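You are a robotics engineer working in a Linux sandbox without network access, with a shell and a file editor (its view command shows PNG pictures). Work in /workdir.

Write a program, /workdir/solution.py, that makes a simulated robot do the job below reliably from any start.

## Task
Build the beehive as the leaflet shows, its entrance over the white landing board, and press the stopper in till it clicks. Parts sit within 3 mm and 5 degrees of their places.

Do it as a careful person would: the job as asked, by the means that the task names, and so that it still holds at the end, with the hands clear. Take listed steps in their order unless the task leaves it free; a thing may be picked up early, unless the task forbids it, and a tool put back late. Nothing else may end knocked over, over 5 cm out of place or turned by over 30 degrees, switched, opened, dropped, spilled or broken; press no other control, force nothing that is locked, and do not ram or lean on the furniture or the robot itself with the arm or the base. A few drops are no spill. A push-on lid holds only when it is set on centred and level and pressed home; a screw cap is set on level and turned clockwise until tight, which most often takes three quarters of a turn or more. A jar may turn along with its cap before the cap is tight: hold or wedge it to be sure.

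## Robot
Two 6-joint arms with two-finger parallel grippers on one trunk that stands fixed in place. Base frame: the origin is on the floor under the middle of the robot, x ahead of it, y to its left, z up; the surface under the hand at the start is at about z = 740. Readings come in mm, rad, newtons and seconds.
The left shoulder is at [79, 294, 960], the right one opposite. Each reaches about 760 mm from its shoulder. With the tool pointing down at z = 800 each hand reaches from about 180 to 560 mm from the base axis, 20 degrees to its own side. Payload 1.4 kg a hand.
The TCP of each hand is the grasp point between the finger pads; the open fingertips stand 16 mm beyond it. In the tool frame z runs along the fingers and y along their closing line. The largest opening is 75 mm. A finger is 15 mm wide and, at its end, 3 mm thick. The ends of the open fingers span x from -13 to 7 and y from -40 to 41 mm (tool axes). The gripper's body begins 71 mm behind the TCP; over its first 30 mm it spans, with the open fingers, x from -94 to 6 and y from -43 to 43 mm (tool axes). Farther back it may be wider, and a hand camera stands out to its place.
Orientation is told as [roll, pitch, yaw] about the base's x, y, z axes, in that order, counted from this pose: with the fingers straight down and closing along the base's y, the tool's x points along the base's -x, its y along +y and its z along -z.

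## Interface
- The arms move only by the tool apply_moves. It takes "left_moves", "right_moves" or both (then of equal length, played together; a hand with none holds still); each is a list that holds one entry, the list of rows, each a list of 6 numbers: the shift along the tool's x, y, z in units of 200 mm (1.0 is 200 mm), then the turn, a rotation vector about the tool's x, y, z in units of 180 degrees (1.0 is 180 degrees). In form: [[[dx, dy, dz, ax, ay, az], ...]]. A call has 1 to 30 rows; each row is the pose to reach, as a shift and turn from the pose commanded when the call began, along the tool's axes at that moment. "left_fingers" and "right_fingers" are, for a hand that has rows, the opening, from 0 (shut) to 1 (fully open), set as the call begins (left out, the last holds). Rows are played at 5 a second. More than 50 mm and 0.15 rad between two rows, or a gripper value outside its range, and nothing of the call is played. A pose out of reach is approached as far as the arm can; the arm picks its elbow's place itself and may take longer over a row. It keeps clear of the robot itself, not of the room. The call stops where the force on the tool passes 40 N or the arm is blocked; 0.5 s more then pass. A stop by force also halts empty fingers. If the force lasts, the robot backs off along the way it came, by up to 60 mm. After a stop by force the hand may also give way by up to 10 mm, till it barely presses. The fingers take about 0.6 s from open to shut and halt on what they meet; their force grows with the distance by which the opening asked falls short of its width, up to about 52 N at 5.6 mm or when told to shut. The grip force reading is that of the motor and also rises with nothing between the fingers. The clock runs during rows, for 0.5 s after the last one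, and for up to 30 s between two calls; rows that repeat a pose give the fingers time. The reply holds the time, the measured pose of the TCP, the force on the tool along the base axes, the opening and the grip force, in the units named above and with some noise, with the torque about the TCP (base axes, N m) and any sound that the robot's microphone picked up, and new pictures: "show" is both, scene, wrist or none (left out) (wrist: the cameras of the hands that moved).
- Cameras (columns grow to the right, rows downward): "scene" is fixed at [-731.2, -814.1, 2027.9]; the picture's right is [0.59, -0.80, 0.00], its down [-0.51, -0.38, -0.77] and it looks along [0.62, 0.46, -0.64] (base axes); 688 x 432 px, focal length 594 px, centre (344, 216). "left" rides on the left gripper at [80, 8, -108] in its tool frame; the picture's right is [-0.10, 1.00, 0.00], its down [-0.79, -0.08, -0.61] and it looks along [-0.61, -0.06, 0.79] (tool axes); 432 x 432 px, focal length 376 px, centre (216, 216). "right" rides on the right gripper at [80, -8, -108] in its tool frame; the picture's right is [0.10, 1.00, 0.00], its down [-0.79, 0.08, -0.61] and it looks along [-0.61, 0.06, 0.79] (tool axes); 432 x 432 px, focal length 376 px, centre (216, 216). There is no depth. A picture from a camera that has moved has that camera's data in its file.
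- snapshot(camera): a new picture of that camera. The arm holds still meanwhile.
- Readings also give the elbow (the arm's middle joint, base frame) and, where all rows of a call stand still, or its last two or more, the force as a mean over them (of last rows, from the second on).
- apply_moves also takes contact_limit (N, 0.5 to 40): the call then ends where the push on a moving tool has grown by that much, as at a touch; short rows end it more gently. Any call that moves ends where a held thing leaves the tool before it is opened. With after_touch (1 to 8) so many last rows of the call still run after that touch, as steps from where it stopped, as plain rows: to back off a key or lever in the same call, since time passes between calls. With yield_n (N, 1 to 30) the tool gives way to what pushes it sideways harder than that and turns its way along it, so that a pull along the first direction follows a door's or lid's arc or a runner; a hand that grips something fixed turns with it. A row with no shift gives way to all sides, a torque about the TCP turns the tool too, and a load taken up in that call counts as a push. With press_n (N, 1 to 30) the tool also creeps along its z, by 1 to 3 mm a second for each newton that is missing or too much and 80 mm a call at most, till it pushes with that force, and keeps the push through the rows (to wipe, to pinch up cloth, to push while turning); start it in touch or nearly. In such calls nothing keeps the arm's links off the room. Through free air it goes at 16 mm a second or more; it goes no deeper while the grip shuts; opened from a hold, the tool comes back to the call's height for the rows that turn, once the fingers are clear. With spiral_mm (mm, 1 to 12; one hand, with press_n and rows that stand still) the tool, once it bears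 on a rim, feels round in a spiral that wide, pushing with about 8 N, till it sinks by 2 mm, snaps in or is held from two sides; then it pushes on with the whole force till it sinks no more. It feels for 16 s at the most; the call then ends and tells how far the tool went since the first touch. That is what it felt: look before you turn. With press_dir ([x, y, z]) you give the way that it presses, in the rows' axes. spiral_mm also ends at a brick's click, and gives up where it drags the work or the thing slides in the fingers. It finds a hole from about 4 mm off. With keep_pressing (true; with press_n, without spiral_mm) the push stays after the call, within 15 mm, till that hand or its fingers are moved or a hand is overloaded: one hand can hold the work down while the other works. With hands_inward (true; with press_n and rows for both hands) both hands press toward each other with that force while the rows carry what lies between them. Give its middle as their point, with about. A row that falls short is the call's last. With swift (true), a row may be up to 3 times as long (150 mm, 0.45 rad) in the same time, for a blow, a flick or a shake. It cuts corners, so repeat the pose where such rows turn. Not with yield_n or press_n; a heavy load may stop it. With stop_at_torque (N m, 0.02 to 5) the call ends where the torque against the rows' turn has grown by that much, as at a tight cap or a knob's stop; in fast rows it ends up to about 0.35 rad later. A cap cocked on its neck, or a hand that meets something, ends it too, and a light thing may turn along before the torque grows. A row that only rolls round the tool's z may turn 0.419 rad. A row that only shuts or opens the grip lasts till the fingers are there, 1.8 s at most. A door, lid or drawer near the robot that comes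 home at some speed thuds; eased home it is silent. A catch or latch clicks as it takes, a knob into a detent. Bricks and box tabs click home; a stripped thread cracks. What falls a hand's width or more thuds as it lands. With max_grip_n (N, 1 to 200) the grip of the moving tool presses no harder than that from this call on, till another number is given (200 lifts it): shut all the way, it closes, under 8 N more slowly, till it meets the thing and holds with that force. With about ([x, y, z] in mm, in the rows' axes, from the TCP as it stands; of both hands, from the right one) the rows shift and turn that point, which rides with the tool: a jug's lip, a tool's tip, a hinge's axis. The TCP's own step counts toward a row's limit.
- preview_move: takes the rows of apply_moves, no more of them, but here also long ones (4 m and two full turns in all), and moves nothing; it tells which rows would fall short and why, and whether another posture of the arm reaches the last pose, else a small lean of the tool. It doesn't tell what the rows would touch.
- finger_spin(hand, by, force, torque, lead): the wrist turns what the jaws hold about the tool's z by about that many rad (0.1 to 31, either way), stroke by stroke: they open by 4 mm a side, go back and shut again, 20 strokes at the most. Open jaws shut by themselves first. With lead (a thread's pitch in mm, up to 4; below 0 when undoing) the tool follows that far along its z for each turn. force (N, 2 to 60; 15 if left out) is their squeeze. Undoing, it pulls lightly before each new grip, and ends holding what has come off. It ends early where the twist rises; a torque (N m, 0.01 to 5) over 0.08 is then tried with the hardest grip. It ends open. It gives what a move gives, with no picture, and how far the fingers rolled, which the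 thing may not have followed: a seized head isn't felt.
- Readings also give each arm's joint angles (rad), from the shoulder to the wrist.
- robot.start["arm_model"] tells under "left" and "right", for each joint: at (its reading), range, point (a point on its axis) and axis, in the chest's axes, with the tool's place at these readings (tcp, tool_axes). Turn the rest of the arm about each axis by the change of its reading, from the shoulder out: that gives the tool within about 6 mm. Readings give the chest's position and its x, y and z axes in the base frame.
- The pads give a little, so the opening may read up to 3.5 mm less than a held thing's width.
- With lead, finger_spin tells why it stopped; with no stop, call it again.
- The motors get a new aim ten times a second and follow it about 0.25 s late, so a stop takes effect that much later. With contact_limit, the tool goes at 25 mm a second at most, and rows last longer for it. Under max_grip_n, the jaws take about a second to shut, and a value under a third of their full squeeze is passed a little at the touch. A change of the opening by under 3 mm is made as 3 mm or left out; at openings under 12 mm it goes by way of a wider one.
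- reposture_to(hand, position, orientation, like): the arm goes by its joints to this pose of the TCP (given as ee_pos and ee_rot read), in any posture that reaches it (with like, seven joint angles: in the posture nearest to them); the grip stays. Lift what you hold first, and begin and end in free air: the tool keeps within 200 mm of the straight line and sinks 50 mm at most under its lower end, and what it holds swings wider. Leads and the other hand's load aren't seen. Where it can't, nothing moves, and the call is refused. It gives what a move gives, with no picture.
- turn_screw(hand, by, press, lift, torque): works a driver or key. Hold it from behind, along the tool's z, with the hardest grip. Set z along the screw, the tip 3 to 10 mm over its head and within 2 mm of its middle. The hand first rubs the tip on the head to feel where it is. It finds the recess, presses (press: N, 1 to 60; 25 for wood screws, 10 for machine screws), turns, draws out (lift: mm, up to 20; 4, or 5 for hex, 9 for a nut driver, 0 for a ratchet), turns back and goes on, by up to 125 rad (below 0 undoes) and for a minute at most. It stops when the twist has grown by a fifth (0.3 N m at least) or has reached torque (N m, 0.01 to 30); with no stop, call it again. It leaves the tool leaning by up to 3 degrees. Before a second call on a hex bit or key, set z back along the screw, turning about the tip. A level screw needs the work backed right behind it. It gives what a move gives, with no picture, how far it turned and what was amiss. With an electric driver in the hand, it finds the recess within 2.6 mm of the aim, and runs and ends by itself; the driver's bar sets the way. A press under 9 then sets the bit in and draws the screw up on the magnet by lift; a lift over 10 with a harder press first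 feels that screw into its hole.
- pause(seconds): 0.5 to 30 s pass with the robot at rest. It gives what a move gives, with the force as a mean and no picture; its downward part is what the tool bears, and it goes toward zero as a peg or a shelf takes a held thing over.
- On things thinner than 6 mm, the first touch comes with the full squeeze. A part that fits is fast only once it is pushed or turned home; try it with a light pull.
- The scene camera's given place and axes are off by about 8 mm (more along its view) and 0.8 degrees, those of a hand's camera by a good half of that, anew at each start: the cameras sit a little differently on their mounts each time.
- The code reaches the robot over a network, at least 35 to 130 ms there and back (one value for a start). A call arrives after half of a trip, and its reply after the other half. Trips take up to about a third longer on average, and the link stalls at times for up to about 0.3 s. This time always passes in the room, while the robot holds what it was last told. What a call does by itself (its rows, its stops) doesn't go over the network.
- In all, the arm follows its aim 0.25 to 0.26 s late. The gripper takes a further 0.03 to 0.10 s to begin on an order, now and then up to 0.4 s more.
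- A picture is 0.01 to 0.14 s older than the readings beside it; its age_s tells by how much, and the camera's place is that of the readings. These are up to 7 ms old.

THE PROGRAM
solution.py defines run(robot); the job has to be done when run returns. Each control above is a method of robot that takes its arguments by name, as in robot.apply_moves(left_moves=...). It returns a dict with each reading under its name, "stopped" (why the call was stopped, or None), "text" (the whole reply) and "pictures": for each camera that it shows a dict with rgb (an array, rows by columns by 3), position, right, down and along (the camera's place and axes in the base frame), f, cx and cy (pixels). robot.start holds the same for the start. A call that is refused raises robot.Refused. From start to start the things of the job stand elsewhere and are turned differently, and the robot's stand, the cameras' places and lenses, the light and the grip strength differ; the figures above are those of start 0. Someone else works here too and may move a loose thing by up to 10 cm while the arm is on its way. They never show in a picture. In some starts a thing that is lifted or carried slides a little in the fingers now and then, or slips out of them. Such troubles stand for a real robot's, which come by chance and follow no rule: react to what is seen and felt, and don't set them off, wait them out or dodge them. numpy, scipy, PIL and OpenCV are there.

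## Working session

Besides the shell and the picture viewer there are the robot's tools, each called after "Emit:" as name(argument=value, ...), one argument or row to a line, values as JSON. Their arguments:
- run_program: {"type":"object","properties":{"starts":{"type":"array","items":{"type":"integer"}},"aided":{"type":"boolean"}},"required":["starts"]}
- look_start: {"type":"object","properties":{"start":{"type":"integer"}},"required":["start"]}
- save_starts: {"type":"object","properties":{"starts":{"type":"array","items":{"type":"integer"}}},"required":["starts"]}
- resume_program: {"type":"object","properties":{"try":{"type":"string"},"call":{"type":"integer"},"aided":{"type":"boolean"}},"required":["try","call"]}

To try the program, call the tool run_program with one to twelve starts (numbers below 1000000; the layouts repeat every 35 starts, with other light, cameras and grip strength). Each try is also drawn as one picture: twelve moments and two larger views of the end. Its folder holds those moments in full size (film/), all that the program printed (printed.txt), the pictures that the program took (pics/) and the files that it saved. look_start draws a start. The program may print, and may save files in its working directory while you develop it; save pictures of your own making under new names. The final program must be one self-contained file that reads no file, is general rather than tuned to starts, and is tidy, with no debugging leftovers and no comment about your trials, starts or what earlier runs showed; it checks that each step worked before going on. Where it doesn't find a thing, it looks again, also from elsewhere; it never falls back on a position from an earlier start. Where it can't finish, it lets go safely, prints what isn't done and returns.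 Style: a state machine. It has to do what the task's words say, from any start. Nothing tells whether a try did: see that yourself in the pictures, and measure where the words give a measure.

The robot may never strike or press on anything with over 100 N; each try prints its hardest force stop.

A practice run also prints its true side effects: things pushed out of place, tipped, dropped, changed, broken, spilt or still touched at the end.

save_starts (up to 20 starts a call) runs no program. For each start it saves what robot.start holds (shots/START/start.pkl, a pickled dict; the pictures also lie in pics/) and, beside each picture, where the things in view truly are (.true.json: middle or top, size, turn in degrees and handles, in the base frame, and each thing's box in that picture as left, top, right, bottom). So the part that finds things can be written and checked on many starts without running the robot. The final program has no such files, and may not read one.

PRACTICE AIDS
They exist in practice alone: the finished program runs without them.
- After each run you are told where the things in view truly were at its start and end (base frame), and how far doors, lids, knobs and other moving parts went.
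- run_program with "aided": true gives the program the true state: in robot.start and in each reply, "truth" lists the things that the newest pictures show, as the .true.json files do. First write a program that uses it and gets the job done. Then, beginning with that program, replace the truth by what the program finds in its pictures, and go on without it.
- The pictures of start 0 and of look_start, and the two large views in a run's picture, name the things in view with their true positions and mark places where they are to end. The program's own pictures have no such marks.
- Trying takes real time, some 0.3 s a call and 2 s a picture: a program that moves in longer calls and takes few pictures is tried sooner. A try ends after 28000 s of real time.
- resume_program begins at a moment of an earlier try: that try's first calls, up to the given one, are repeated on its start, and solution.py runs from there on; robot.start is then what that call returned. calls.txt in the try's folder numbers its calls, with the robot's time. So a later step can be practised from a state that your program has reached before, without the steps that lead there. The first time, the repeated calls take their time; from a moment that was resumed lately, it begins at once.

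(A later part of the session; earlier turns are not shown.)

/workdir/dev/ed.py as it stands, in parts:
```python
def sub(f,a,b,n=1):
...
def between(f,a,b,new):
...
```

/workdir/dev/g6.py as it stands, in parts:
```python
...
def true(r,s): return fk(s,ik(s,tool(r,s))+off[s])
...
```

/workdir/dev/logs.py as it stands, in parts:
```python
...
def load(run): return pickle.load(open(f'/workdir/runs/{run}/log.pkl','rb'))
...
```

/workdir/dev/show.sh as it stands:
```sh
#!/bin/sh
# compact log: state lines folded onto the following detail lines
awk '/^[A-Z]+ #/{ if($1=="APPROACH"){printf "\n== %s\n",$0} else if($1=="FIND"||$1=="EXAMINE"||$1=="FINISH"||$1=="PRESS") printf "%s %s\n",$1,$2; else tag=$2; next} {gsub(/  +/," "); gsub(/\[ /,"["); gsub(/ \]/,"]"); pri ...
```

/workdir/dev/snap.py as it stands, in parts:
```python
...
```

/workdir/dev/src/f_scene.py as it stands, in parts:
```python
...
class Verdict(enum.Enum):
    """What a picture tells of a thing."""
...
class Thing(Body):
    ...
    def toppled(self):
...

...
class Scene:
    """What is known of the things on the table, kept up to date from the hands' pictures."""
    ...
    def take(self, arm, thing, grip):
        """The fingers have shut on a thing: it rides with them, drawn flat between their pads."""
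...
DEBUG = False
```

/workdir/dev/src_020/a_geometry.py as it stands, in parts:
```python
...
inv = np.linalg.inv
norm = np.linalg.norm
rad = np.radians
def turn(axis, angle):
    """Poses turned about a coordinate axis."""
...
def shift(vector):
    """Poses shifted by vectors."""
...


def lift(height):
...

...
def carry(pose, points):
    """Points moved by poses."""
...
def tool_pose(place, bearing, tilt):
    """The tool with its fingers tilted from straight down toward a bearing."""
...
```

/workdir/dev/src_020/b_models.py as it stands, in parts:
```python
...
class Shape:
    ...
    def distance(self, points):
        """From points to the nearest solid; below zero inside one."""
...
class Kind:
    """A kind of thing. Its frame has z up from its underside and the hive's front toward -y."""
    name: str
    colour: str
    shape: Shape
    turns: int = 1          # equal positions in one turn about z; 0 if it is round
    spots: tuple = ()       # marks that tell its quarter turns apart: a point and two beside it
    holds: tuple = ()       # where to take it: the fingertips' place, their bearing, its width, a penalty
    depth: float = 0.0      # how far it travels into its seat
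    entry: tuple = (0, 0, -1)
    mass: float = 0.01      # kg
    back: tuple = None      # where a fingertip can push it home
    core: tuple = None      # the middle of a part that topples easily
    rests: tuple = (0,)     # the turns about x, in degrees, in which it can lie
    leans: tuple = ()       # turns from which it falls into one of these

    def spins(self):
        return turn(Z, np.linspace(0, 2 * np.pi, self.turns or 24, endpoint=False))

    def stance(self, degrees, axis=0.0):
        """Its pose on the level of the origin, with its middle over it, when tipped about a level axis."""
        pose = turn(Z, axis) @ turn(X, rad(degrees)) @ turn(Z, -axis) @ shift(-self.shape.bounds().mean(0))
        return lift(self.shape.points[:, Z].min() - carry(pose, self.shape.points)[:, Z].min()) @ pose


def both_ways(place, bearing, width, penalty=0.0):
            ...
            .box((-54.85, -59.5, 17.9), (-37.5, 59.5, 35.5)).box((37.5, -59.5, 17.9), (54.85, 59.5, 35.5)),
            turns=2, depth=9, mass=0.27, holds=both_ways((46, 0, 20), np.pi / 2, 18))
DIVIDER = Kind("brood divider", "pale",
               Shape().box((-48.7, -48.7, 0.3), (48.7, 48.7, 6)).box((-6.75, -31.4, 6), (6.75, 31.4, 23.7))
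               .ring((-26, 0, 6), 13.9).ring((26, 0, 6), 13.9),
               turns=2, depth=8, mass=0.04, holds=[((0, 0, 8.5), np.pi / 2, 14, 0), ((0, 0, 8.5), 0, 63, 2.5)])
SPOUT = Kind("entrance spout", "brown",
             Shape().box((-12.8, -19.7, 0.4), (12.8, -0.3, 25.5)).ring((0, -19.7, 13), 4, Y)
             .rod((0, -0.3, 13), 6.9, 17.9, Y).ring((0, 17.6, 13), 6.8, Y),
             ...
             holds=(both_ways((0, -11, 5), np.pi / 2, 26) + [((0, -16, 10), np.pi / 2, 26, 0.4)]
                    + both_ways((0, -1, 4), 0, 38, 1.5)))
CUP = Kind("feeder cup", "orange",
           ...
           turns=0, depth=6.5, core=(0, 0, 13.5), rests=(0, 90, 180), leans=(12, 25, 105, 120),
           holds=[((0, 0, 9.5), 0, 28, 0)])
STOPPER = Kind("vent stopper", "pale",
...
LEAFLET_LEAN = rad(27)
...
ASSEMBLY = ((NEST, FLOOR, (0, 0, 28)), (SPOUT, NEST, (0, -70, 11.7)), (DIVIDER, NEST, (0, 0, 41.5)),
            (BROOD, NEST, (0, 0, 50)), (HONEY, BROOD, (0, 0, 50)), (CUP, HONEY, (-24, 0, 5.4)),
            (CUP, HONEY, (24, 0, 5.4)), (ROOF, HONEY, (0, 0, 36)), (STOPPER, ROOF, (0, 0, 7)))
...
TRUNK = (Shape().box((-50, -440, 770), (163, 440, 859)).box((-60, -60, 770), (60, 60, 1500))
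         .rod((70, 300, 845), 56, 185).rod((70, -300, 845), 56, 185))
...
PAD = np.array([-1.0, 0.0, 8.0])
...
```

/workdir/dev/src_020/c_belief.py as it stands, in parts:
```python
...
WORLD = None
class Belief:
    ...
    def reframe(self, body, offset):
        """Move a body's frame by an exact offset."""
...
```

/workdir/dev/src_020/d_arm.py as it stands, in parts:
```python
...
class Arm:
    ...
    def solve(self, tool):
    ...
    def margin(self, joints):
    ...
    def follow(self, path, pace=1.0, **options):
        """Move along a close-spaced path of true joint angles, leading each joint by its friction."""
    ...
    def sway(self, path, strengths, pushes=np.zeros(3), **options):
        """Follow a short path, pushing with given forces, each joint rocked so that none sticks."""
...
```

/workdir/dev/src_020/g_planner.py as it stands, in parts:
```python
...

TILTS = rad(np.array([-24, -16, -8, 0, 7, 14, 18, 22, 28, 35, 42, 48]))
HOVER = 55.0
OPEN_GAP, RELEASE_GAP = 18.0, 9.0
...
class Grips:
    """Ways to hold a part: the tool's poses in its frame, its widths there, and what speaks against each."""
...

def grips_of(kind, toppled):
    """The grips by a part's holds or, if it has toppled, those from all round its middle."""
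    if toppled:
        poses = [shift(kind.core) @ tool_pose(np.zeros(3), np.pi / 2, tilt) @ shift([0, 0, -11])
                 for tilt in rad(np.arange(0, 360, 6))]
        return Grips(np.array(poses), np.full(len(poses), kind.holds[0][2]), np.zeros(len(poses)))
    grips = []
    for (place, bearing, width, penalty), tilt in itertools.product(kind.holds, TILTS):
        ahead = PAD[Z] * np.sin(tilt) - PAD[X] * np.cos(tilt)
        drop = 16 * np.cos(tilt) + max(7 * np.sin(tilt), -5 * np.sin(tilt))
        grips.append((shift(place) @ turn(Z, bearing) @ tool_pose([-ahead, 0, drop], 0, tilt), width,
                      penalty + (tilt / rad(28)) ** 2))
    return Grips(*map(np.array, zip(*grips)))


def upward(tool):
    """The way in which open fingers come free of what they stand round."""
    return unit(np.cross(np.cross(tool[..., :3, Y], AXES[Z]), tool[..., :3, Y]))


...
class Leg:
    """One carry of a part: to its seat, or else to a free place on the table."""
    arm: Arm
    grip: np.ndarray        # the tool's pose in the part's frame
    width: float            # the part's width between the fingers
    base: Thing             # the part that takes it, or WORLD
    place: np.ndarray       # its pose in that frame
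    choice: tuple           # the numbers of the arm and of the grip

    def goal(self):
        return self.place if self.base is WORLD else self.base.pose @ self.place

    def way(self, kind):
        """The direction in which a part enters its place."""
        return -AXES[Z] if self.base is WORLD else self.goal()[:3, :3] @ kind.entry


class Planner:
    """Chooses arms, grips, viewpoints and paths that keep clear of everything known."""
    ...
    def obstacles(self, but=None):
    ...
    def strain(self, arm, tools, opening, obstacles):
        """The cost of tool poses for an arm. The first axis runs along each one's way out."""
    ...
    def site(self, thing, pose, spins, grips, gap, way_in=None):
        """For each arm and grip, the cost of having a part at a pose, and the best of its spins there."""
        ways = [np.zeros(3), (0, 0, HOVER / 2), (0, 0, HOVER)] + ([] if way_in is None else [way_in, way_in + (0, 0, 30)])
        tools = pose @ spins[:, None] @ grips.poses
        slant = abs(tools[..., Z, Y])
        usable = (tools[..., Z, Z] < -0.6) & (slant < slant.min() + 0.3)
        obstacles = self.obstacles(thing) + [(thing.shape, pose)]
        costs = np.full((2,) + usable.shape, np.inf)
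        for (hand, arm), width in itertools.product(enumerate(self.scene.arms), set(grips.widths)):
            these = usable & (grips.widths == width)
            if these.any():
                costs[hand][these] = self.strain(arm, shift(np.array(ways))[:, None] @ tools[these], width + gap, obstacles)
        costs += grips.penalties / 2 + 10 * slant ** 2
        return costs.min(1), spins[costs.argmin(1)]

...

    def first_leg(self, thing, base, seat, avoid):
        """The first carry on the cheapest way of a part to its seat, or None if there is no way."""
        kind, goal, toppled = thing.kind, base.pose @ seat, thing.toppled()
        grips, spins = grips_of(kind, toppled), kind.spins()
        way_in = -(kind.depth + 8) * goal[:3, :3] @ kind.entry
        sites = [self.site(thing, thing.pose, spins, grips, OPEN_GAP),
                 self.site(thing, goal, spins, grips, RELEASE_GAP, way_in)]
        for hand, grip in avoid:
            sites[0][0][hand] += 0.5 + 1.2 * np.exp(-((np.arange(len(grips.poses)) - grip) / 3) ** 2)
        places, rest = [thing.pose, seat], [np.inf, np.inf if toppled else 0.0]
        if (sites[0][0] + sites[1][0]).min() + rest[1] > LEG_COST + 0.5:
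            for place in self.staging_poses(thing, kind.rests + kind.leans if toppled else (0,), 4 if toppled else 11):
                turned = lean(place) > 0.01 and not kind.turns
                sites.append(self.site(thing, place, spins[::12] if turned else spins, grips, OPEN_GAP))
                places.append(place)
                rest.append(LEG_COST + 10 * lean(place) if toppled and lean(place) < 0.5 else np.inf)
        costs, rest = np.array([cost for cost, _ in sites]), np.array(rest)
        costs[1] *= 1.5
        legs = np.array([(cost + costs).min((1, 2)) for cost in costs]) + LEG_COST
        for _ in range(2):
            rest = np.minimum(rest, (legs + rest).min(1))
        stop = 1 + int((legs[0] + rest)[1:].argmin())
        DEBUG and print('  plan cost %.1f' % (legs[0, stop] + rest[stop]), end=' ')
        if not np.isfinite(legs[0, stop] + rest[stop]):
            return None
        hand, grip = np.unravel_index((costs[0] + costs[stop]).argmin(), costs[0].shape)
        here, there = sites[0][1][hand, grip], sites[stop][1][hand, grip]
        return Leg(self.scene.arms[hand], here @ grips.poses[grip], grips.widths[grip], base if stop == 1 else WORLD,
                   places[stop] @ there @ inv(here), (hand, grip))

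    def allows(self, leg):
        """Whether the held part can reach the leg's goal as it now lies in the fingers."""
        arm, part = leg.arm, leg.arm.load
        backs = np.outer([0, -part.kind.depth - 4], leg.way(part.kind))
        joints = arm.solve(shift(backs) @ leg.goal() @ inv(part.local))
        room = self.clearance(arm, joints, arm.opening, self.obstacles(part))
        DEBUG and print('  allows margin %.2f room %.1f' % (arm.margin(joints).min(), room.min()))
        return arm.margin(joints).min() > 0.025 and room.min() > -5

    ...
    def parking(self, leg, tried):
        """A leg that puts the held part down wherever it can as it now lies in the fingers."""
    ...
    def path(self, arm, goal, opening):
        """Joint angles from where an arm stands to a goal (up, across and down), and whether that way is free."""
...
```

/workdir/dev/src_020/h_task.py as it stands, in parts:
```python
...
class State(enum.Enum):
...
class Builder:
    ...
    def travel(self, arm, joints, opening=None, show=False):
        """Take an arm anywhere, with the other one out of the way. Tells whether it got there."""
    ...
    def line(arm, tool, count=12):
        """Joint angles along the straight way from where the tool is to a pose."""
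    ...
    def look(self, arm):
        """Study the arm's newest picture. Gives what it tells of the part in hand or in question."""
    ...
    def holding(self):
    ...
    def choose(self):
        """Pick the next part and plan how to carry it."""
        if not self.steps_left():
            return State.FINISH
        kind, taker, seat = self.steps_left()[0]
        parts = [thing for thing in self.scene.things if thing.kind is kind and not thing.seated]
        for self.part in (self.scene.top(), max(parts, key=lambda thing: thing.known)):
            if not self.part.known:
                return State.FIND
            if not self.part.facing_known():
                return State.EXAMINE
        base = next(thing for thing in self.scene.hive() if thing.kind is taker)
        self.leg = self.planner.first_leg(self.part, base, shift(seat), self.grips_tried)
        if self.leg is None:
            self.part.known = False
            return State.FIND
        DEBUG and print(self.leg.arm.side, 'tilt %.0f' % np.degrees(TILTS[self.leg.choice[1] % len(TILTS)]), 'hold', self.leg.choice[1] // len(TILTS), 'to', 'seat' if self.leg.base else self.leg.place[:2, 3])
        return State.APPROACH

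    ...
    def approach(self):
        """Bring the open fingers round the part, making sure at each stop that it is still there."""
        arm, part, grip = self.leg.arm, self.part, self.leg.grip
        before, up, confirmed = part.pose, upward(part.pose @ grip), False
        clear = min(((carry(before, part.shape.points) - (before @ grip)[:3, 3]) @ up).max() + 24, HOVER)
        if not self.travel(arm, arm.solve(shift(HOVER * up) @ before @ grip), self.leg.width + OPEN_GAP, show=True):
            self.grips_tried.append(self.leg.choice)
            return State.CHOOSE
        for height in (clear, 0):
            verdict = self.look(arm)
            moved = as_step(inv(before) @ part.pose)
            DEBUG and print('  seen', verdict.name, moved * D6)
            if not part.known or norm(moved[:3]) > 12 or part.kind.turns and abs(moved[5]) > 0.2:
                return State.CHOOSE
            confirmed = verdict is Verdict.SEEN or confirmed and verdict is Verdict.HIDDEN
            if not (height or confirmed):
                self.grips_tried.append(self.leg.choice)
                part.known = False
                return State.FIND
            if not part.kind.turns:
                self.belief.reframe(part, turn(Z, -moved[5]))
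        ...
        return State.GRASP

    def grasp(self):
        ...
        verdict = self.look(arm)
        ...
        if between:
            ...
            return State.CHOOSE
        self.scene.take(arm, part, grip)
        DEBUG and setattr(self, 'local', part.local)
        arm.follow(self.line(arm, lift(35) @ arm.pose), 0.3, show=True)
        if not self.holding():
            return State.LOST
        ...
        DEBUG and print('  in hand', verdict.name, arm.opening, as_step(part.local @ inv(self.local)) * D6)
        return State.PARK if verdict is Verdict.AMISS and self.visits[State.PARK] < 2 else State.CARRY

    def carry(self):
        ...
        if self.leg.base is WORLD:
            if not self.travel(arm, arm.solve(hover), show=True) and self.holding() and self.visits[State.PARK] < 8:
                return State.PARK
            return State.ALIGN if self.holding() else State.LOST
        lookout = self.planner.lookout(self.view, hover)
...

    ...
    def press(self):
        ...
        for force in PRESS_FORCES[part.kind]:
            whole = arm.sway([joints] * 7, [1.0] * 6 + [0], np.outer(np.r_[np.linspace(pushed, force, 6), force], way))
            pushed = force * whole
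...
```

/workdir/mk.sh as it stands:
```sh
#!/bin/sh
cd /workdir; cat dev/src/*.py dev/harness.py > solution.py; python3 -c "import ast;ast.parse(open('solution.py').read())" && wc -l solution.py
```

View /workdir/runs/022_start21/pics/000_scene.png

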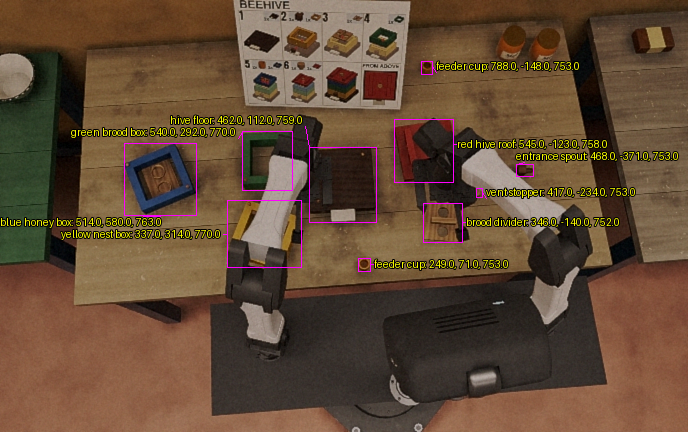

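View /workdir/runs/023_start26/pics/000_scene.png

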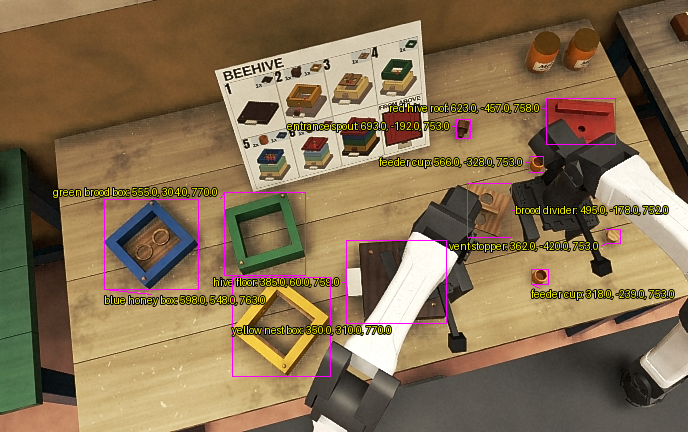

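```bash
cd /workdir/dev; cat t_plan.py; cat env.py; cat t_scene.py; ./show.sh 021_start7 | head -40
```

```text
from env import *
import env,time,io,contextlib
env.DEBUG=1
class R: pass
L=load('011_start1');r=R();r.start=L[0][2]
for s in map(int,sys.argv[1:]):
    sc=Scene(r);pl=Planner(sc);truth={}
    for f in glob.glob(f'/workdir/shots/{s}/pics/*.true.json'):
        j=json.load(open(f));j=j if isinstance(j,list) else j['things']
        for t in j:
            l=truth.setdefault(t['name'],[])
            if not any(norm(np.subtract(t['centre'],u['centre']))<3 for u in l): l.append(t)
    for th in sc.things:
        l=truth.get({'honey jar':'sealed honey jar'}.get(th.kind.name,th.kind.name))
        if not l: continue
        t=l.pop();th.known=True
        if th is sc.leaflet: th.local=shift(np.r_[t['centre'][:2],740])@turn(Z,rad(t['yaw']))@shift([0,-88,0])@turn(X,-LEAFLET_LEAN)
        else: th.local=shift(np.r_[t['centre'][:2],740])@turn(Z,rad(t['yaw']))@shift([0,{'hive floor':15}.get(t['name'],0),0])
    seated=[sc.floor];out=[];t0=time.process_time()
    for kind,base,place in ASSEMBLY:
        base=next(t for t in seated if t.kind is base);ps=[t for t in sc.things if t.kind is kind and t.known and t not in seated]
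        if not ps: continue
        p=ps[0];txt=kind.name.split()[-1 if 'box' not in kind.name else 0][:3]+':'
        for leg_i in range(4):
            f=io.StringIO()
            with contextlib.redirect_stdout(f): leg=pl.first_leg(p,base,shift(place),[])
            cost=float(f.getvalue().split()[2]);ch=leg and leg.choice
            if leg is None: txt+='FAIL';break
            txt+='%s%s%.0f'%(leg.arm.side[0].upper(),'*'*int(leg.width>30),np.degrees(TILTS[ch[1]%len(TILTS)]))+('(%.0f)'%cost if leg_i==0 and cost-3*(2-bool(leg.base))>3 else '');p.local=leg.goal()
            if leg.base: break
        p.local=base.pose@shift(place);seated.append(p);out.append(txt)
    print(s,' '.join(out),'%.0fs'%(time.process_time()-t0))
import sys,glob,os;sys.path.insert(0,'/workdir/dev')
for _f in sorted(glob.glob('/workdir/dev/src/*.py')): exec(compile(open(_f).read(),_f,'exec'))
from logs import *
import json
np.set_printoptions(precision=2,suppress=True,linewidth=170)
KINDS={k.name:k for k in(FLOOR,NEST,BROOD,HONEY,ROOF,DIVIDER,SPOUT,CUP,STOPPER,HOLDER,JAR)};KINDS['sealed honey jar']=JAR
def truepose(t):
    off={'hive floor':15,'entrance spout':0.5}.get(t['name'],0)
    return shift(np.r_[t['centre'][:2],t['foot_top_z'][0]])@turn(Z,rad(t['yaw']))@shift([0,off,0])
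def draw(pic,items,z=2,mask=True):
    im=np.clip(pic.rgb,0,255).astype(np.uint8)
    if mask: im[pic.blocked]=im[pic.blocked]//2+np.uint8([60,0,60])
    im=cv2.resize(im,None,fx=z,fy=z,interpolation=cv2.INTER_CUBIC)
    for k,(sh,X_) in enumerate(items):
        for u in pic.outline(sh,X_,[o for j,o in enumerate(items) if j!=k])[1]: cv2.circle(im,tuple(((u+0.5)*z*16-8).round().astype(int)),int(8*z),(0,255,255),-1,cv2.LINE_AA,4)
    return im
import snap,functools
View.__setstate__ = lambda s, d: s.__dict__.update(d, blocked=np.unpackbits(d['blocked']).reshape(432, 432) > 0)
D6=np.array([1,1,1,57.3,57.3,57.3])
@functools.lru_cache(3)
def rundata(run): return load(run),pickle.load(open(f'/workdir/runs/{run}/snaps.pkl','rb'))
def snapshot(run,kind,i):
    L,S=rundata(run);return snap.loads(S[kind,i],globals(),L)
from env import *
import env,time
class R: pass
def replay(run,debug=False):
    L=load(run);r=R();r.start=L[0][2];sc=Scene(r);views=[];truth={}
    for n,k,rep in L:
        for t in rep.get('truth') or []:
            l=truth.setdefault(t['name'],[])
            if not any(norm(np.subtract(t['centre'],u['centre']))<3 for u in l): l.append(t)
        if n=='start': continue
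        for a in sc.arms:
            if a.side+'_moves' in k:
                m=a.motors;a.read(rep);a.sense=np.sign(a.motors-m)
                if a.side in (rep.get('pictures') or {}): views.append(View(a))
    env.DEBUG=2*debug;t=time.process_time();sc.digest_survey(views)
    out=[]
    for th in sc.things:
        nm={'honey jar':'sealed honey jar'}.get(th.kind.name,th.kind.name)
        if not th.known: out.append(nm[:5]+':LOST');continue
        if th is sc.leaflet:
            c=carry(th.pose,np.array([[0,0,148.]]))[0];out.append('leaf %s %.0f | %s'%(c.round(),np.degrees(heading(th.pose)),[(t['centre'],t['yaw']) for t in truth.get(nm,[])]));continue
        if nm not in truth: out.append(nm[:5]+':notruth%s'%th.pose[:2,3].round());continue
        T=min((truepose(t) for t in truth[nm]),key=lambda T:norm(T[:3,3]-th.pose[:3,3]))
        per=360/th.kind.turns if th.kind.turns else 1e-6
        d=th.pose[:2,3]-T[:2,3];out.append('%s(%.0f,%.0f,%.0f°)%s'%(nm.split()[-1][:3] if 'box' not in nm else nm[:3],d[0],d[1],(np.degrees(heading(th.pose)-heading(T))+per/2)%per-per/2,'' if th.facing_known() else '?'))
    print(run,'%.0fs'%(time.process_time()-t),' '.join(out))
    return sc,views
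if __name__=='__main__':
    for run in sys.argv[1:] or ['011_start%d'%s for s in(1,6,12,13,18,19,28,33)]:
        sc,views=replay(run,len(sys.argv)==2)
    if len(sys.argv)==2:
        ims=[]
        for v in views:
            v.recall();ims.append(draw(v,[(t.shape,v.before(t.pose)) for t in sc.known()],z=1))
        mont([cv2.resize(i,(333,333),interpolation=cv2.INTER_AREA) for i in ims],6,'m')
EXAMINE #16
EXAMINE #19
#22 plan cost 3.2 left tilt 0 hold 0 to seat

== APPROACH #22 t=64 yellow nest box
 seen SEEN [-0.9 0.2 -0. 0. 0. 0.3]
 seen SEEN [-0.9 0.3 0. 0. 0. 0.3]
#27 off grip SEEN [0.4 1.1 0.3 -0.3 -0.1 -0.2]
 in hand AMISS 21.5 [0. -0. -0. -0. -0. -0.]
#29 tight path -25.5 room -7.2 False
#29 tight path -25.5 room -7.2 False
#29 tight path -25.5 room -7.2 False
#29 tight path -25.5 room -7.2 False
#29 tight path -25.5 room -7.2 False
#29 tight path -25.5 room -7.2 False
#29 tight path -25.5 room -7.2 False
#29 tight path -25.5 room -7.2 False
#29 align S None [1.4 0.2 3.7 0.5 -1. 0.1] +- [2.9 3.4 1.] 
#37 plan cost 7.4 left tilt 0 hold 2 to seat

== APPROACH #37 t=111 yellow nest box
 seen SEEN [0. 0.2 0. 0. -0. -0.]
 seen SEEN [-0.1 0.1 0. 0. 0. 0.1]
#42 off grip SEEN [-0.9 0.3 1. 0. -0.1 -0.2]
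 in hand SEEN 19.8 [0.1 -0.1 0.4 -0.2 0.1 -0.]
#44 carried True [50. 0. 15.] SEEN ['S'] [0. -0.1 -0. 0. 0. 0.]
 allows margin 0.61 room 22.6
#47 align S S [0.1 0.8 13.7 0.1 0. -0.1] +- [0.5 0.3 0.6] | true [0.8 1.1 13.] yaw 0 tilt 0
 allows margin 0.61 room 22.6
#49 mouth [1.6 1.4 10.7 0.6 -0.2 -0.3] | true [1.2 3.1 10.] yaw 0 tilt 0
#50 align S S [-2.4 -1. 14.4 0.1 0. 0.3] +- [0.5 0.3 0.6] | true [-2.5 -0.3 14.] yaw 0 tilt 0
 align S S [0.4 0.8 12.9 0.1 -0.1 -0.] +- [0.5 0.2 0.6] | true [0.8 1.1 12.] yaw 0 tilt 1
 allows margin 0.61 room 22.4
#53 mouth [-0.3 1.2 8.6 0.3 0. 0.2] | true [-0.2 1.3 8.] yaw 0 tilt 0
#54 align S S [0.6 0.2 11.7 -0.1 -0.2 0.1] +- [0.5 0.2 0.6] | true [0.8 1.1 11.] yaw 0 tilt 1
 allows margin 0.61 room 22.3
#56 mouth [-0.9 0.4 1.9 -0.1 -0. 0.] | true [-0.2 1.3 1.] yaw 0 tilt 1
 home [-0.4 0.5 0.1 0.1 -0. 0.1] | true [-0.2 1.3 0.] yaw 0 tilt 0
#61 check ['S'] [-0.4 0.4 1.5 0.6 0.2 0.1] | true [-0.2 1.3 0.] yaw 0 tilt 0
#61 plan cost 15.2 right tilt 18 hold 2 to seat
```

```bash
cd /workdir/dev; cat t_look.py; python3 t_look.py 021_start7 25 27 29 31 -z 2>&1 | tail -30
```

```text
"""t_look.py RUN call... [-z zoom] [-c x,y,size] [-d]: replay looks and draw"""
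from env import *
import env,argparse
p=argparse.ArgumentParser();p.add_argument('run');p.add_argument('calls',type=int,nargs='+');p.add_argument('-z',type=float,default=1.4);p.add_argument('-c',default='0,0,432');p.add_argument('-d',action='store_true');p.add_argument('-n',type=int,default=3);p.add_argument('-r',action='store_true')
A=p.parse_args();x,y,w=map(int,A.c.split(','));ims=[];labs=[];env.DEBUG=2*A.d
for i in A.calls:
    i=max(j for k,j in rundata(A.run)[1] if k=='look' and j<=i)
    b,arm,a=snapshot(A.run,'look',i);v=View(arm);ver=b.scene.observe(arm,*a).verdicts;b.scene.mask_hands(v)
    print(i,{t.kind.name.split()[-2 if 'box' in t.kind.name else -1]:s.name for t,s in ver.items() if s.name!='HIDDEN'})
    im=draw(v,[] if A.r else [(t.shape,v.before(t.pose)) for t in b.scene.known()],z=A.z,mask=not A.r);z=A.z
    ims.append(im[int(y*z):int(y*z)+int(w*z),int(x*z):int(x*z)+int(w*z)]);labs.append(str(i))
mont(ims,min(A.n,len(ims)),'m',labs)
usage: t_look.py [-h] [-z Z] [-c C] [-d] [-n N] [-r] run calls [calls ...]
t_look.py: error: argument -z: expected one argument
```

```bash
cd /workdir/dev; python3 t_look.py 021_start7 25 27 29 -z 1.1 -d 2>&1 | tail -30; python3 - <<'E'
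from env import *
L=load('021_start7')
for i in range(26,38):
    n,k,r=L[i]; print(i,r['left_ee_pos'],r['left_ft_force'],r['left_grip_width'],[(t['centre'],t['yaw'],t['tilt']) for t in r.get('truth') or [] if 'yellow' in t['name']])
E
```

```text
view left [290. 266. 814.]
   track yellow nest box blur 1.4 share 0.47 q 0.91 n 170 2
   votes yellow nest box [ 7.34 -4.96  5.62 -2.95]
   track green brood box blur 0.7 share 0.14 q 0.98 n 36 1
   votes green brood box [ 2. -3.  2. -3.]
25 {'nest': 'SEEN', 'brood': 'SEEN'}
view left [291. 266. 780.]
   track yellow nest box blur 1.7 share 0.34 q 0.91 n 122 3
   votes yellow nest box [ 8.34 -5.96  6.62 -3.95]
   track green brood box blur 0.7 share 0.10 q 0.98 n 27 1
   votes green brood box [ 2. -3.  2. -3.]
27 {'nest': 'SEEN', 'brood': 'SEEN'}
view left [290. 267. 802.]
   held yellow nest box q 0.47 n 95 22 [ 0.1  -0.09  6.02  0.15  1.09  0.4 ]
   track green brood box blur 1.8 share 0.13 q 0.99 n 34 1
   votes green brood box [ 2. -3.  2. -3.]
29 {'nest': 'AMISS', 'brood': 'SEEN'}
26 [291.6, 266.5, 780.1] [1.2, 0.3, 3.3] 38.6 [([231.0, 260.0, 770.0], -86.0, 0)]
27 [291.7, 267.1, 780.3] [-1.0, 0.2, 0.9] 38.6 [([231.0, 260.0, 770.0], -86.0, 0)]
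28 [291.6, 267.0, 780.4] [-1.3, 0.7, 0.7] 19.8 [([231.0, 260.0, 770.0], -86.0, 0)]
29 [290.6, 268.5, 802.9] [-3.1, 2.3, -18.8] 21.5 [([232.0, 260.0, 784.0], -86.0, 7)]
30 [264.1, 401.9, 797.9] [-0.6, -2.7, -1.9] 19.8 [([245.0, 350.0, 781.0], -24.0, 7)]
31 [196.4, 527.4, 792.9] [-1.8, -3.5, -2.1] 19.8 [([236.0, 490.0, 777.0], 40.0, 2)]
32 [180.9, 569.1, 790.3] [-1.6, -3.5, -1.1] 19.8 [([232.0, 549.0, 773.0], 60.0, 1)]
33 [181.9, 567.3, 788.9] [-3.0, -4.9, -3.1] 19.8 [([232.0, 548.0, 772.0], 60.0, 1)]
34 [182.1, 568.5, 787.4] [0.7, 0.5, 2.7] 19.8 [([232.0, 547.0, 771.0], 60.0, 1)]
35 [181.3, 569.2, 787.6] [0.4, 1.1, -0.6] 19.8 [([231.0, 547.0, 771.0], 60.0, 0)]
36 [181.3, 569.2, 787.6] [-0.6, -0.8, -0.5] 28.9 [([231.0, 547.0, 770.0], 60.0, 0)]
37 [183.2, 569.7, 842.7] [-0.4, -0.4, -2.0] 28.9 [([231.0, 547.0, 770.0], 60.0, 0)]
```

View /workdir/pics/m.png

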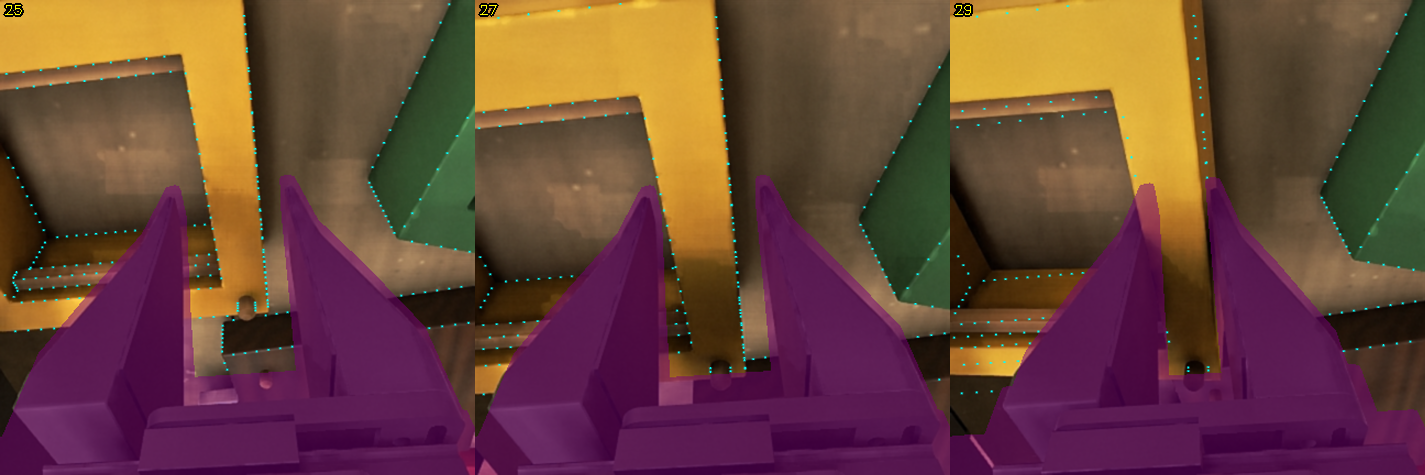

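```bash
cd /workdir/runs; for r in 019_* 020_* 021_*; do echo -n "$r: "; awk '/APPROACH.*stopper/{f=1} f&&/pusher/{printf "[%s %s] ",$2,$4} f&&/^  press/{gsub(/[][]/," "); last=sprintf("%s(%.1f,%.1f,%.1f F%.0f)",$2,$3,$4,$5,$11)} f&&/heard/{printf "snap "} f&&/blocked|force/{printf "STOP "} f&&/^CHECK/{printf "%s ",last; last=""}' $r/out.txt; echo; done; cat /workdir/dev/ed.py
```

```text
019_start0:  [left 14] snap 23(4.5,1.3,5.4 F18) 
019_start1:  [left 14] snap 23(2.4,0.3,4.9 F18) 
019_start11:  [left 14] 35(8.7,-0.2,11.8 F27) [left 14] snap 31(6.9,-0.7,10.5 F24) 
019_start12: 
019_start14: 
019_start17:  [left 14] snap 23(4.4,0.3,5.7 F19) 
019_start4:  [left 14] snap 23(4.2,1.7,4.6 F19) 
019_start6:  [left 14] snap 23(5.3,-0.3,7.4 F18) 
020_start12:  [left 22] snap 25(7.9,-2.1,7.2 F21) 
020_start13:  [left 14] snap 25(6.1,-0.9,6.5 F20) 
020_start15:  [left 18] snap 25(8.2,-0.2,4.1 F23) 
020_start18:  [left 18] snap 30(8.5,0.4,9.0 F25) 
020_start2:  [left 14] snap 25(5.8,1.7,4.9 F21) 
020_start20:  [left 14] snap 25(6.9,1.9,6.8 F21) 
020_start22:  [left 14] snap 25(5.0,0.3,5.5 F20) 
020_start23:  [left 14] snap 25(5.6,1.0,6.5 F23) 
020_start24:  [left 22] snap 25(9.6,0.5,7.1 F21) 
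020_start3:  [left 18] STOP 43(1.6,-0.8,2.6 F2) [left 18] snap STOP 39(11.0,0.3,13.9 F32) 
020_start5:  [left 18] snap 25(6.3,0.8,6.9 F22) 
020_start9:  [left 18] snap 20(3.5,-0.7,3.3 F17) 
021_start21: 
021_start25:  [left 14] snap 25(5.0,-0.0,6.0 F21) 
021_start26: 
021_start27:  [left 18] snap 30(8.9,-2.2,8.6 F27) 
021_start28:  [left 7] snap 25(0.8,0.2,5.2 F22) 
021_start29:  [left 18] snap 20(3.3,-0.6,5.2 F17) 
021_start30:  [left 18] snap 30(9.9,1.0,9.8 F24) 
021_start31:  [left 22] snap 25(8.2,2.1,6.2 F22) 
021_start32:  [left 14] snap 25(3.5,-0.3,6.1 F21) 
021_start33:  [left 14] snap 25(4.4,1.1,5.1 F20) 
021_start34:  [left 14] snap 35(8.4,2.2,9.7 F26) 
021_start7:  [left 14] snap 25(2.8,0.7,4.3 F23) 
def sub(f,a,b,n=1):
    f='/workdir/dev/src/'+f+'.py';s=open(f).read();assert s.count(a)>=1,(f,a);open(f,'w').write(s.replace(a,b) if n==0 else s.replace(a,b,n))
def between(f,a,b,new):
    f='/workdir/dev/src/'+f+'.py';s=open(f).read();i=s.index(a);j=s.index(b,i) if b else len(s);open(f,'w').write(s[:i]+new+s[j:])
```

```bash
cd /workdir/dev; ./show.sh 020_start3 | tail -32 | cut -c1-170
```

```text
 in hand SEEN 24.2 [-0.4 -0. 0.1 0.3 0.1 0.4]
#176 carried True [-50. 0. 15.] SEEN ['H', 'H', 'H', 'H', 'S'] [-0.1 -0.2 -0. 0. -0. -0.]
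 allows margin 0.52 room 1.8
#178 align S S [-0.7 -1.4 14.7 -0.1 -0.1 -0.] +- [0.7 0.4 0.4] | true [-0.8 -1.1 15.] yaw 58 tilt 0
 allows margin 0.52 room 1.7
#180 mouth [-0.3 0.3 0.7 0.3 0.5 -0.] | true [0. -0. 1.] yaw 58 tilt 0
 home [0.4 -0.7 1.1 -0.3 -0.4 -0.] | true [0. -0. 1.] yaw 58 tilt 1
#185 check ['S'] [0.5 -0.2 1.3 -0.4 -0.4 -0.] | true [0. -0. 1.] yaw 58 tilt 0
PRESS #185
 pusher left tilt 18
 press 14 [6.7 0.3 4.2 -0.2 1.2 0.2] [0.3, 0.1, 12.0]
 press 20 [7.2 0.6 5.2 -0.3 1.5 0.2] [-2.8, 1.5, 16.2]
 press 25 [8.9 1. 7.1 -0.2 2.1 0.1] [2.9, -2.0, 22.5]
 press 30 [10.4 1.2 8.7 -0.3 2.2 0.2] [-1.7, 0.2, 24.7]
 press 35 [11.5 1.4 12.2 -0.4 2.7 0.1] [-0.9, -0.7, 28.1]
 press 39 [11.9 1. 12.8 -0.4 3.1 0.1] [-3.3, 2.2, 31.6]
 NOTE call 199 stopped in row 6 (left hand): the arm was blocked (hand on something outside); 
 press 43 [1.6 -0.8 2.6 -0.1 0.3 0.1] [-0.7, 1.2, 2.3]
#202 check ['S'] [0.5 -0.2 1.3 -0.2 -0.5 -0.] | true [0. -0. 1.] yaw 58 tilt 0
PRESS #202
 pusher left tilt 18
 press 14 [5.4 0.1 4.3 -0.1 1.2 0.1] [-0.3, -0.3, 12.4]
 press 20 [6.1 0.3 5.4 -0.2 0.9 0.1] [-0.3, -0.4, 17.4]
 press 25 [7.1 0. 6.3 -0.2 1.4 0.3] [-4.2, 1.7, 20.4]
 press 30 [9.3 0.2 9.9 -0.2 2.2 0.3] [-0.5, 0.4, 26.1]
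 press 35 [11.2 0.5 12.5 -0.3 2.3 0.3] [-5.5, 2.6, 27.0]
 NOTE call 215 heard: snap
 press 39 [11. 0.3 13.9 -0.3 2.4 0.2] [-3.1, 1.5, 32.3]
 NOTE call 216 stopped in row 1 (left hand): the arm was blocked (hand on something outside); 
#218 check ['S'] [0.4 -0.2 0.6 -0.2 -0.4 -0.] | true [0. -0. 0.] yaw 57 tilt 0
FINISH #218
#218real 842 cpu 38 sim 505.4 calls 221 pics 107
```

```bash
cd /workdir/dev; cp -r src src_021; python3 - <<'E'
from ed import *
sub('b_models','''    depth: float = 0.0 ''','''    spare: tuple = ()       # further holds, good enough to fetch it from afar
    depth: float = 0.0 ''')
sub('b_models','''turns=2, depth=9, mass=0.27, holds=both_ways((46, 0, 20), np.pi / 2, 18))''','''turns=2, depth=9, mass=0.27,
            holds=both_ways((46, 0, 20), np.pi / 2, 18), spare=both_ways((46, 0, 25), np.pi / 2, 18))''')
sub('b_models','''turns=2, depth=8, mass=0.04, holds=[((0, 0, 8.5), np.pi / 2, 14, 0), ((0, 0, 8.5), 0, 63, 2.5)])''','''turns=2, depth=8, mass=0.04,
               holds=[((0, 0, 8.5), np.pi / 2, 14, 0), ((0, 0, 8.5), 0, 63, 2.5)],
               spare=[((0, 0, 14), np.pi / 2, 14, 0)])''')
sub('b_models','''                    + both_ways((0, -1, 4), 0, 38, 1.5)))''','''                    + both_ways((0, -1, 4), 0, 38, 1.5)),
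             spare=both_ways((0, -10, 9), rad(53), 32) + both_ways((0, -10, 9), rad(127), 32))''')
sub('b_models','''           holds=[((0, 0, 9.5), 0, 28, 0)])''','''           holds=[((0, 0, 9.5), 0, 28, 0)], spare=[((0, 10.5, 19), 0, 7, 0)])''')
sub('g_planner','''35, 42, 48]))''','''35, 42, 48, 54]))
SLANTS = rad(np.arange(-56, 57, 4))''')
between('g_planner','def grips_of(','def upward(','''def grips_at(holds, slant=0.0):
    """The grips at some holds, with the fingers in every tilt and their closing line at a slant."""
    grips = []
    for (place, bearing, width, penalty), tilt in itertools.product(holds, TILTS):
        ahead = PAD[Z] * np.sin(tilt) - PAD[X] * np.cos(tilt)
        drop = 16 * np.cos(tilt) + max(7 * np.sin(tilt), -5 * np.sin(tilt))
        grips.append((shift(place) @ turn(Z, bearing) @ turn(X, slant) @ tool_pose([-ahead, 0, drop], 0, tilt), width,
                      penalty + (tilt / rad(28)) ** 2))
    return Grips(*map(np.array, zip(*grips)))


def grips_round(kind):
    """The grips from all round the middle of a part that has toppled."""
    poses = [shift(kind.core) @ tool_pose(np.zeros(3), np.pi / 2, tilt) @ shift([0, 0, -11])
             for tilt in rad(np.arange(0, 360, 6))]
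    return Grips(np.array(poses), np.full(len(poses), kind.holds[0][2]), np.zeros(len(poses)))


def shunned(tried, count):
    """For each arm and grip, what it costs to be like the grips that have failed."""
    costs = np.zeros((2, count))
    for hand, grip in tried:
        costs[hand] += 0.5 + 1.2 * np.exp(-((np.arange(count) - grip) / 3) ** 2)
    return costs


''')
sub('g_planner','''    choice: tuple           # the numbers of the arm and of the grip
''','''    choice: tuple           # the numbers of the arm and of the grip
    swing: np.ndarray = None    # how an awkward grip turns the part as the fingers shut
''')
between('g_planner','        ways = [np.zeros(3), (0, 0, HOVER / 2)','        obstacles = self.obstacles(thing) + [(thing.shape, pose)]','''        tools = pose @ spins[:, None] @ grips.poses
        ways = [height * upward(tools) for height in (0, HOVER / 2, HOVER)]
        ways += [] if way_in is None else [ways[0] + way_in, ways[0] + way_in + (0, 0, 30)]
        ways, slant = shift(np.array(ways)) @ tools, abs(tools[..., Z, Y])
        usable = (tools[..., Z, Z] < -0.45) & (slant < slant.min() + 0.3)
''')
sub('g_planner','''self.strain(arm, shift(np.array(ways))[:, None] @ tools[these], width + gap, obstacles)''','''self.strain(arm, ways[:, these], width + gap, obstacles)''')
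sub('g_planner','''grips, spins = grips_of(kind, toppled), kind.spins()''','''grips, spins = grips_round(kind) if toppled else grips_at(kind.holds), kind.spins()''')
sub('g_planner','''        for hand, grip in avoid:
            sites[0][0][hand] += 0.5 + 1.2 * np.exp(-((np.arange(len(grips.poses)) - grip) / 3) ** 2)
''','''        sites[0][0][:] += shunned(tried, len(grips.poses))
        if np.isinf(sites[0][0]).all():
            return None
''')
sub('g_planner','def first_leg(self, thing, base, seat, avoid)','def first_leg(self, thing, base, seat, tried)')
sub('g_planner','''    def allows(self, leg):''','''    def awkward_leg(self, thing, tried):
        """A leg that fetches a part from too far off for a proper grip, or None if no grip reaches it."""
        holds, legs = [*thing.kind.holds, *thing.kind.spare], [(np.inf, None)]
        level = grips_at(holds)
        for slant in () if thing.toppled() else SLANTS:
            grips = grips_at(holds, slant)
            costs, spins = self.site(thing, thing.pose, thing.kind.spins(), grips, OPEN_GAP)
            costs += shunned(tried, len(grips.poses)) + np.where(grips.widths * abs(np.sin(slant)) < 7, 0, np.inf)
            hand, grip = np.unravel_index(costs.argmin(), costs.shape)
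            pose = spins[hand, grip] @ grips.poses[grip]
            legs.append((costs.min(), Leg(self.scene.arms[hand], pose, grips.widths[grip], WORLD, thing.pose,
                                          (hand, grip), pose @ inv(spins[hand, grip] @ level.poses[grip]))))
            DEBUG and np.isfinite(costs.min()) and print('  slant %.0f cost %.1f hold %d tilt %.0f' % (np.degrees(slant), costs.min(), grip // len(TILTS), np.degrees(TILTS[grip % len(TILTS)])))
        return min(legs, key=lambda leg: leg[0])[1]

    def allows(self, leg):''')
sub('h_task','''        self.leg = self.planner.first_leg(self.part, base, shift(seat), self.grips_tried)
''','''        self.leg = (self.planner.first_leg(self.part, base, shift(seat), self.grips_tried)
                    or self.planner.awkward_leg(self.part, self.grips_tried))
''')
sub('h_task','''        self.scene.take(arm, part, grip)
        DEBUG and setattr(self, 'local', part.local)
        arm.follow(self.line(arm, lift(35) @ arm.pose), 0.3, show=True)
''','''        if awkward:
            self.belief.reframe(part, self.leg.swing)
            grip = inv(self.leg.swing) @ grip
        self.scene.take(arm, part, grip)
        DEBUG and setattr(self, 'local', part.local)
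        overhang = 5 - TRUNK.distance(carry(lift(35) @ part.pose, part.shape.points)).min()
        if overhang > 0:
            arm.follow(self.line(arm, shift([overhang, 0, 2]) @ arm.pose), 0.2)
        arm.follow(self.line(arm, lift(35) @ arm.pose), 0.3, show=True)
''')
sub('h_task','''        arm, part, grip = self.leg.arm, self.part, self.leg.grip
        verdict = self.look(arm)''','''        arm, part, grip, awkward = self.leg.arm, self.part, self.leg.grip, self.leg.swing is not None
        verdict = self.look(arm)''')
sub('h_task','''return State.PARK if verdict is Verdict.AMISS and self.visits[State.PARK] < 2 else State.CARRY''','''return State.PARK if awkward or verdict is Verdict.AMISS and self.visits[State.PARK] < 2 else State.CARRY''')
sub('h_task','''            if not self.travel(arm, arm.solve(hover), show=True) and self.holding() and self.visits[State.PARK] < 8:
                return State.PARK
''','''            if not self.travel(arm, arm.solve(hover)) and self.holding():
                if self.visits[State.PARK] < 8:
                    return State.PARK
                self.leg.place = shift([*self.part.pose[:2, 3] - self.leg.place[:2, 3], 0]) @ self.leg.place
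''')
E
cat > t_plan.py <<'E'
from env import *
import env,time,io,contextlib
env.DEBUG=1
class R: pass
L=load('011_start1');r=R();r.start=L[0][2]
for s in map(int,sys.argv[1:]):
    sc=Scene(r);pl=Planner(sc);truth={}
    for f in glob.glob(f'/workdir/shots/{s}/pics/*.true.json'):
        j=json.load(open(f));j=j if isinstance(j,list) else j['things']
        for t in j:
            l=truth.setdefault(t['name'],[])
            if not any(norm(np.subtract(t['centre'],u['centre']))<3 for u in l): l.append(t)
    for th in sc.things:
        l=truth.get({'honey jar':'sealed honey jar'}.get(th.kind.name,th.kind.name))
        if not l: continue
        t=l.pop();th.known=True
        if th is sc.leaflet: th.local=shift(np.r_[t['centre'][:2],740])@turn(Z,rad(t['yaw']))@shift([0,-88,0])@turn(X,-LEAFLET_LEAN)
        else: th.local=shift(np.r_[t['centre'][:2],740])@turn(Z,rad(t['yaw']))@shift([0,{'hive floor':15}.get(t['name'],0),0])
    seated=[sc.floor];out=[];t0=time.process_time()
    for kind,base,place in ASSEMBLY:
        base=next(t for t in seated if t.kind is base);ps=[t for t in sc.things if t.kind is kind and t.known and t not in seated]
        if not ps: continue
        p=ps[0];txt=kind.name.split()[-1 if 'box' not in kind.name else 0][:3]+':'
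        for leg_i in range(4):
            f=io.StringIO()
            with contextlib.redirect_stdout(f): leg=pl.first_leg(p,base,shift(place),[])
            if leg is None:
                t1=time.process_time();leg=pl.awkward_leg(p,[]);txt+='AWK'
                if leg is None: txt+='FAIL';break
                j=leg.arm.solve(p.pose@leg.grip);print('   joints',j,'margin %.2f'%leg.arm.margin(j),'%.1fs'%(time.process_time()-t1))
                leg.arm.load=p;w=p.local;p.parent=leg.arm;p.local=inv(inv(leg.swing)@leg.grip);leg.arm.pose=w@leg.grip
                l2=pl.parking(leg,[]);leg.arm.load=None;p.parent=None;p.local=l2.place;txt+='>%d,%d '%tuple(p.local[:2,3]);continue
            cost=float(f.getvalue().split()[2]);ch=leg.choice
            txt+='%s%s%.0f'%(leg.arm.side[0].upper(),'*'*int(leg.width>30),np.degrees(TILTS[ch[1]%len(TILTS)]))+('(%.0f)'%cost if leg_i==0 and cost-3*(2-bool(leg.base))>3 else '');p.local=leg.goal()
            if leg.base: break
        p.local=base.pose@shift(place);seated.append(p);out.append(txt)
    print(s,' '.join(out),'%.0fs'%(time.process_time()-t0))
E
python3 t_plan.py 21 26 25 24
```

```text
  slant -56 cost 7.1 hold 1 tilt 0
  slant -52 cost 6.8 hold 1 tilt 0
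  slant -48 cost 6.9 hold 1 tilt -16
  slant -44 cost 12.5 hold 1 tilt 42
  slant -40 cost 12.7 hold 1 tilt 54
  slant -36 cost 13.1 hold 1 tilt 54
   joints [ 0.23  1.47 -0.93 -1.44  0.12  1.66] margin 0.19 0.3s
21 yel:L-8 spo:R22 div:L14 gre:L7 blu:L14 cup:AWK>605,-250 R42 cup:L18 roo:L42(6) sto:R42 3s
  slant -20 cost 8.0 hold 3 tilt 0
  slant -16 cost 1.2 hold 3 tilt 0
  slant -12 cost 0.5 hold 3 tilt 0
  slant -8 cost 0.3 hold 3 tilt 0
  slant -4 cost 0.7 hold 3 tilt 14
  slant 4 cost 0.4 hold 2 tilt 0
  slant 8 cost 0.3 hold 2 tilt 0
  slant 12 cost 0.6 hold 2 tilt 0
  slant 16 cost 1.2 hold 2 tilt 0
  slant 20 cost 8.0 hold 2 tilt 0
   joints [-0.18  1.15 -0.68 -0.59 -0.02  1.4 ] margin 0.44 0.7s
26 yel:L0 spo:R54(11)L0 div:R7 gre:L0 blu:L28 cup:R18 cup:R14 roo:AWK>605,-250 R18 sto:R22 8s
25 yel:L0 spo:R*42(30)L18 div:R14 gre:L0 blu:L7 cup:R22 cup:R22 roo:R22 sto:R22 15s
  slant -8 cost 8.8 hold 0 tilt 54
  slant -4 cost 9.3 hold 0 tilt 48
  slant 4 cost 8.4 hold 0 tilt 54
   joints [-0.23  1.34 -0.83 -1.16 -0.75 -0.81] margin 0.29 6.5s
24 yel:L7 spo:R0L0 div:R42(7) gre:L14 blu:L14 cup:AWK>605,225 L22 cup:L28 roo:R42(7) sto:R42 15s
```

```bash
cd /workdir/dev; python3 - <<'E'
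from ed import *
sub('h_task','''                self.leg.place = shift([*self.part.pose[:2, 3] - self.leg.place[:2, 3], 0]) @ self.leg.place
''','''                arm.follow(self.planner.path(arm, arm.solve(hover), arm.opening)[0], 0.3)
''')
sub('h_task','''            whole = arm.sway([joints] * 7, [1.0] * 6 + [0], np.outer(np.r_[np.linspace(pushed, force, 6), force], way))''','''            whole = arm.sway([joints] * 7, [1.0] * 6 + [0], np.outer(np.r_[np.linspace(pushed, force, 6), force], way), show=True)''')
E
cd ..; ./mk.sh; printf '021_start21\n021_start26\n021_start7\n020_start3\n' > dev/resume.txt; grep -n "APPROACH\|CHOOSE\|GRASP" runs/021_start7/out.txt | head -5; grep -n "CHOOSE" runs/021_start21/out.txt | tail -8 | head -2
```

```text
2181 solution.py
2:CHOOSE #16 t=27 
4:CHOOSE #19 t=54 
6:CHOOSE #22 t=64 
8:APPROACH #22 t=64 yellow nest box
11:GRASP #27 t=74 
151:CHOOSE #141 t=379 
171:CHOOSE #157 t=415 
```

Emit:
resume_program(
  try="021_start21",
  call=175,
  aided=true,
)

```text
start 21: the program ran to its end; ended at 743 s after 131 calls; force stops 0; side effects: none; picture: runs/024_start21/film.png
truly, at the start (base frame, mm): hive floor middle [462.0, 112.0, 759.0], turned -91.0 degrees; yellow nest box middle [337.0, 314.0, 770.0], turned 157.0 degrees; entrance spout middle [468.0, -371.0, 753.0], turned 172.0 degrees; brood divider middle [346.0, -140.0, 752.0], turned -9.0 degrees; green brood box middle [540.0, 292.0, 770.0], turned -92.0 degrees; blue honey box middle [514.0, 580.0, 763.0], turned 20.0 degrees; feeder cup middle [249.0, 71.0, 753.0], turned 20.0 degrees; feeder cup middle [788.0, -148.0, 753.0], turned -38.0 degrees; red hive roof middle [545.0, -123.0, 758.0], turned -86.0 degrees; vent stopper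 middle [417.0, -234.0, 753.0], turned 12.0 degrees; stopper holder middle [470.0, -295.0, 748.0], turned -90.0 degrees
truly, at the end (base frame, mm): hive floor middle [462.0, 112.0, 759.0], turned -91.0 degrees; yellow nest box middle [477.0, 112.0, 798.0], turned -91.0 degrees; entrance spout middle [406.0, 113.0, 791.0], turned -91.0 degrees; green brood box middle [477.0, 112.0, 848.0], turned -91.0 degrees; blue honey box middle [477.0, 113.0, 891.0], turned -91.0 degrees; feeder cup middle [477.0, 137.0, 887.0], turned 37.0 degrees; feeder cup middle [912.0, -172.0, 754.0], turned 170.0 degrees; red hive roof middle [545.0, -123.0, 758.0], turned -86.0 degrees; vent stopper middle [417.0, -234.0, 753.0], turned 12.0 degrees; stopper holder middle [470.0, -295.0, 748.0], turned -90.0 degrees
Not done: vent stopper is not in its place.
real 255 cpu 14 sim 742.7 calls 307 pics 185
```

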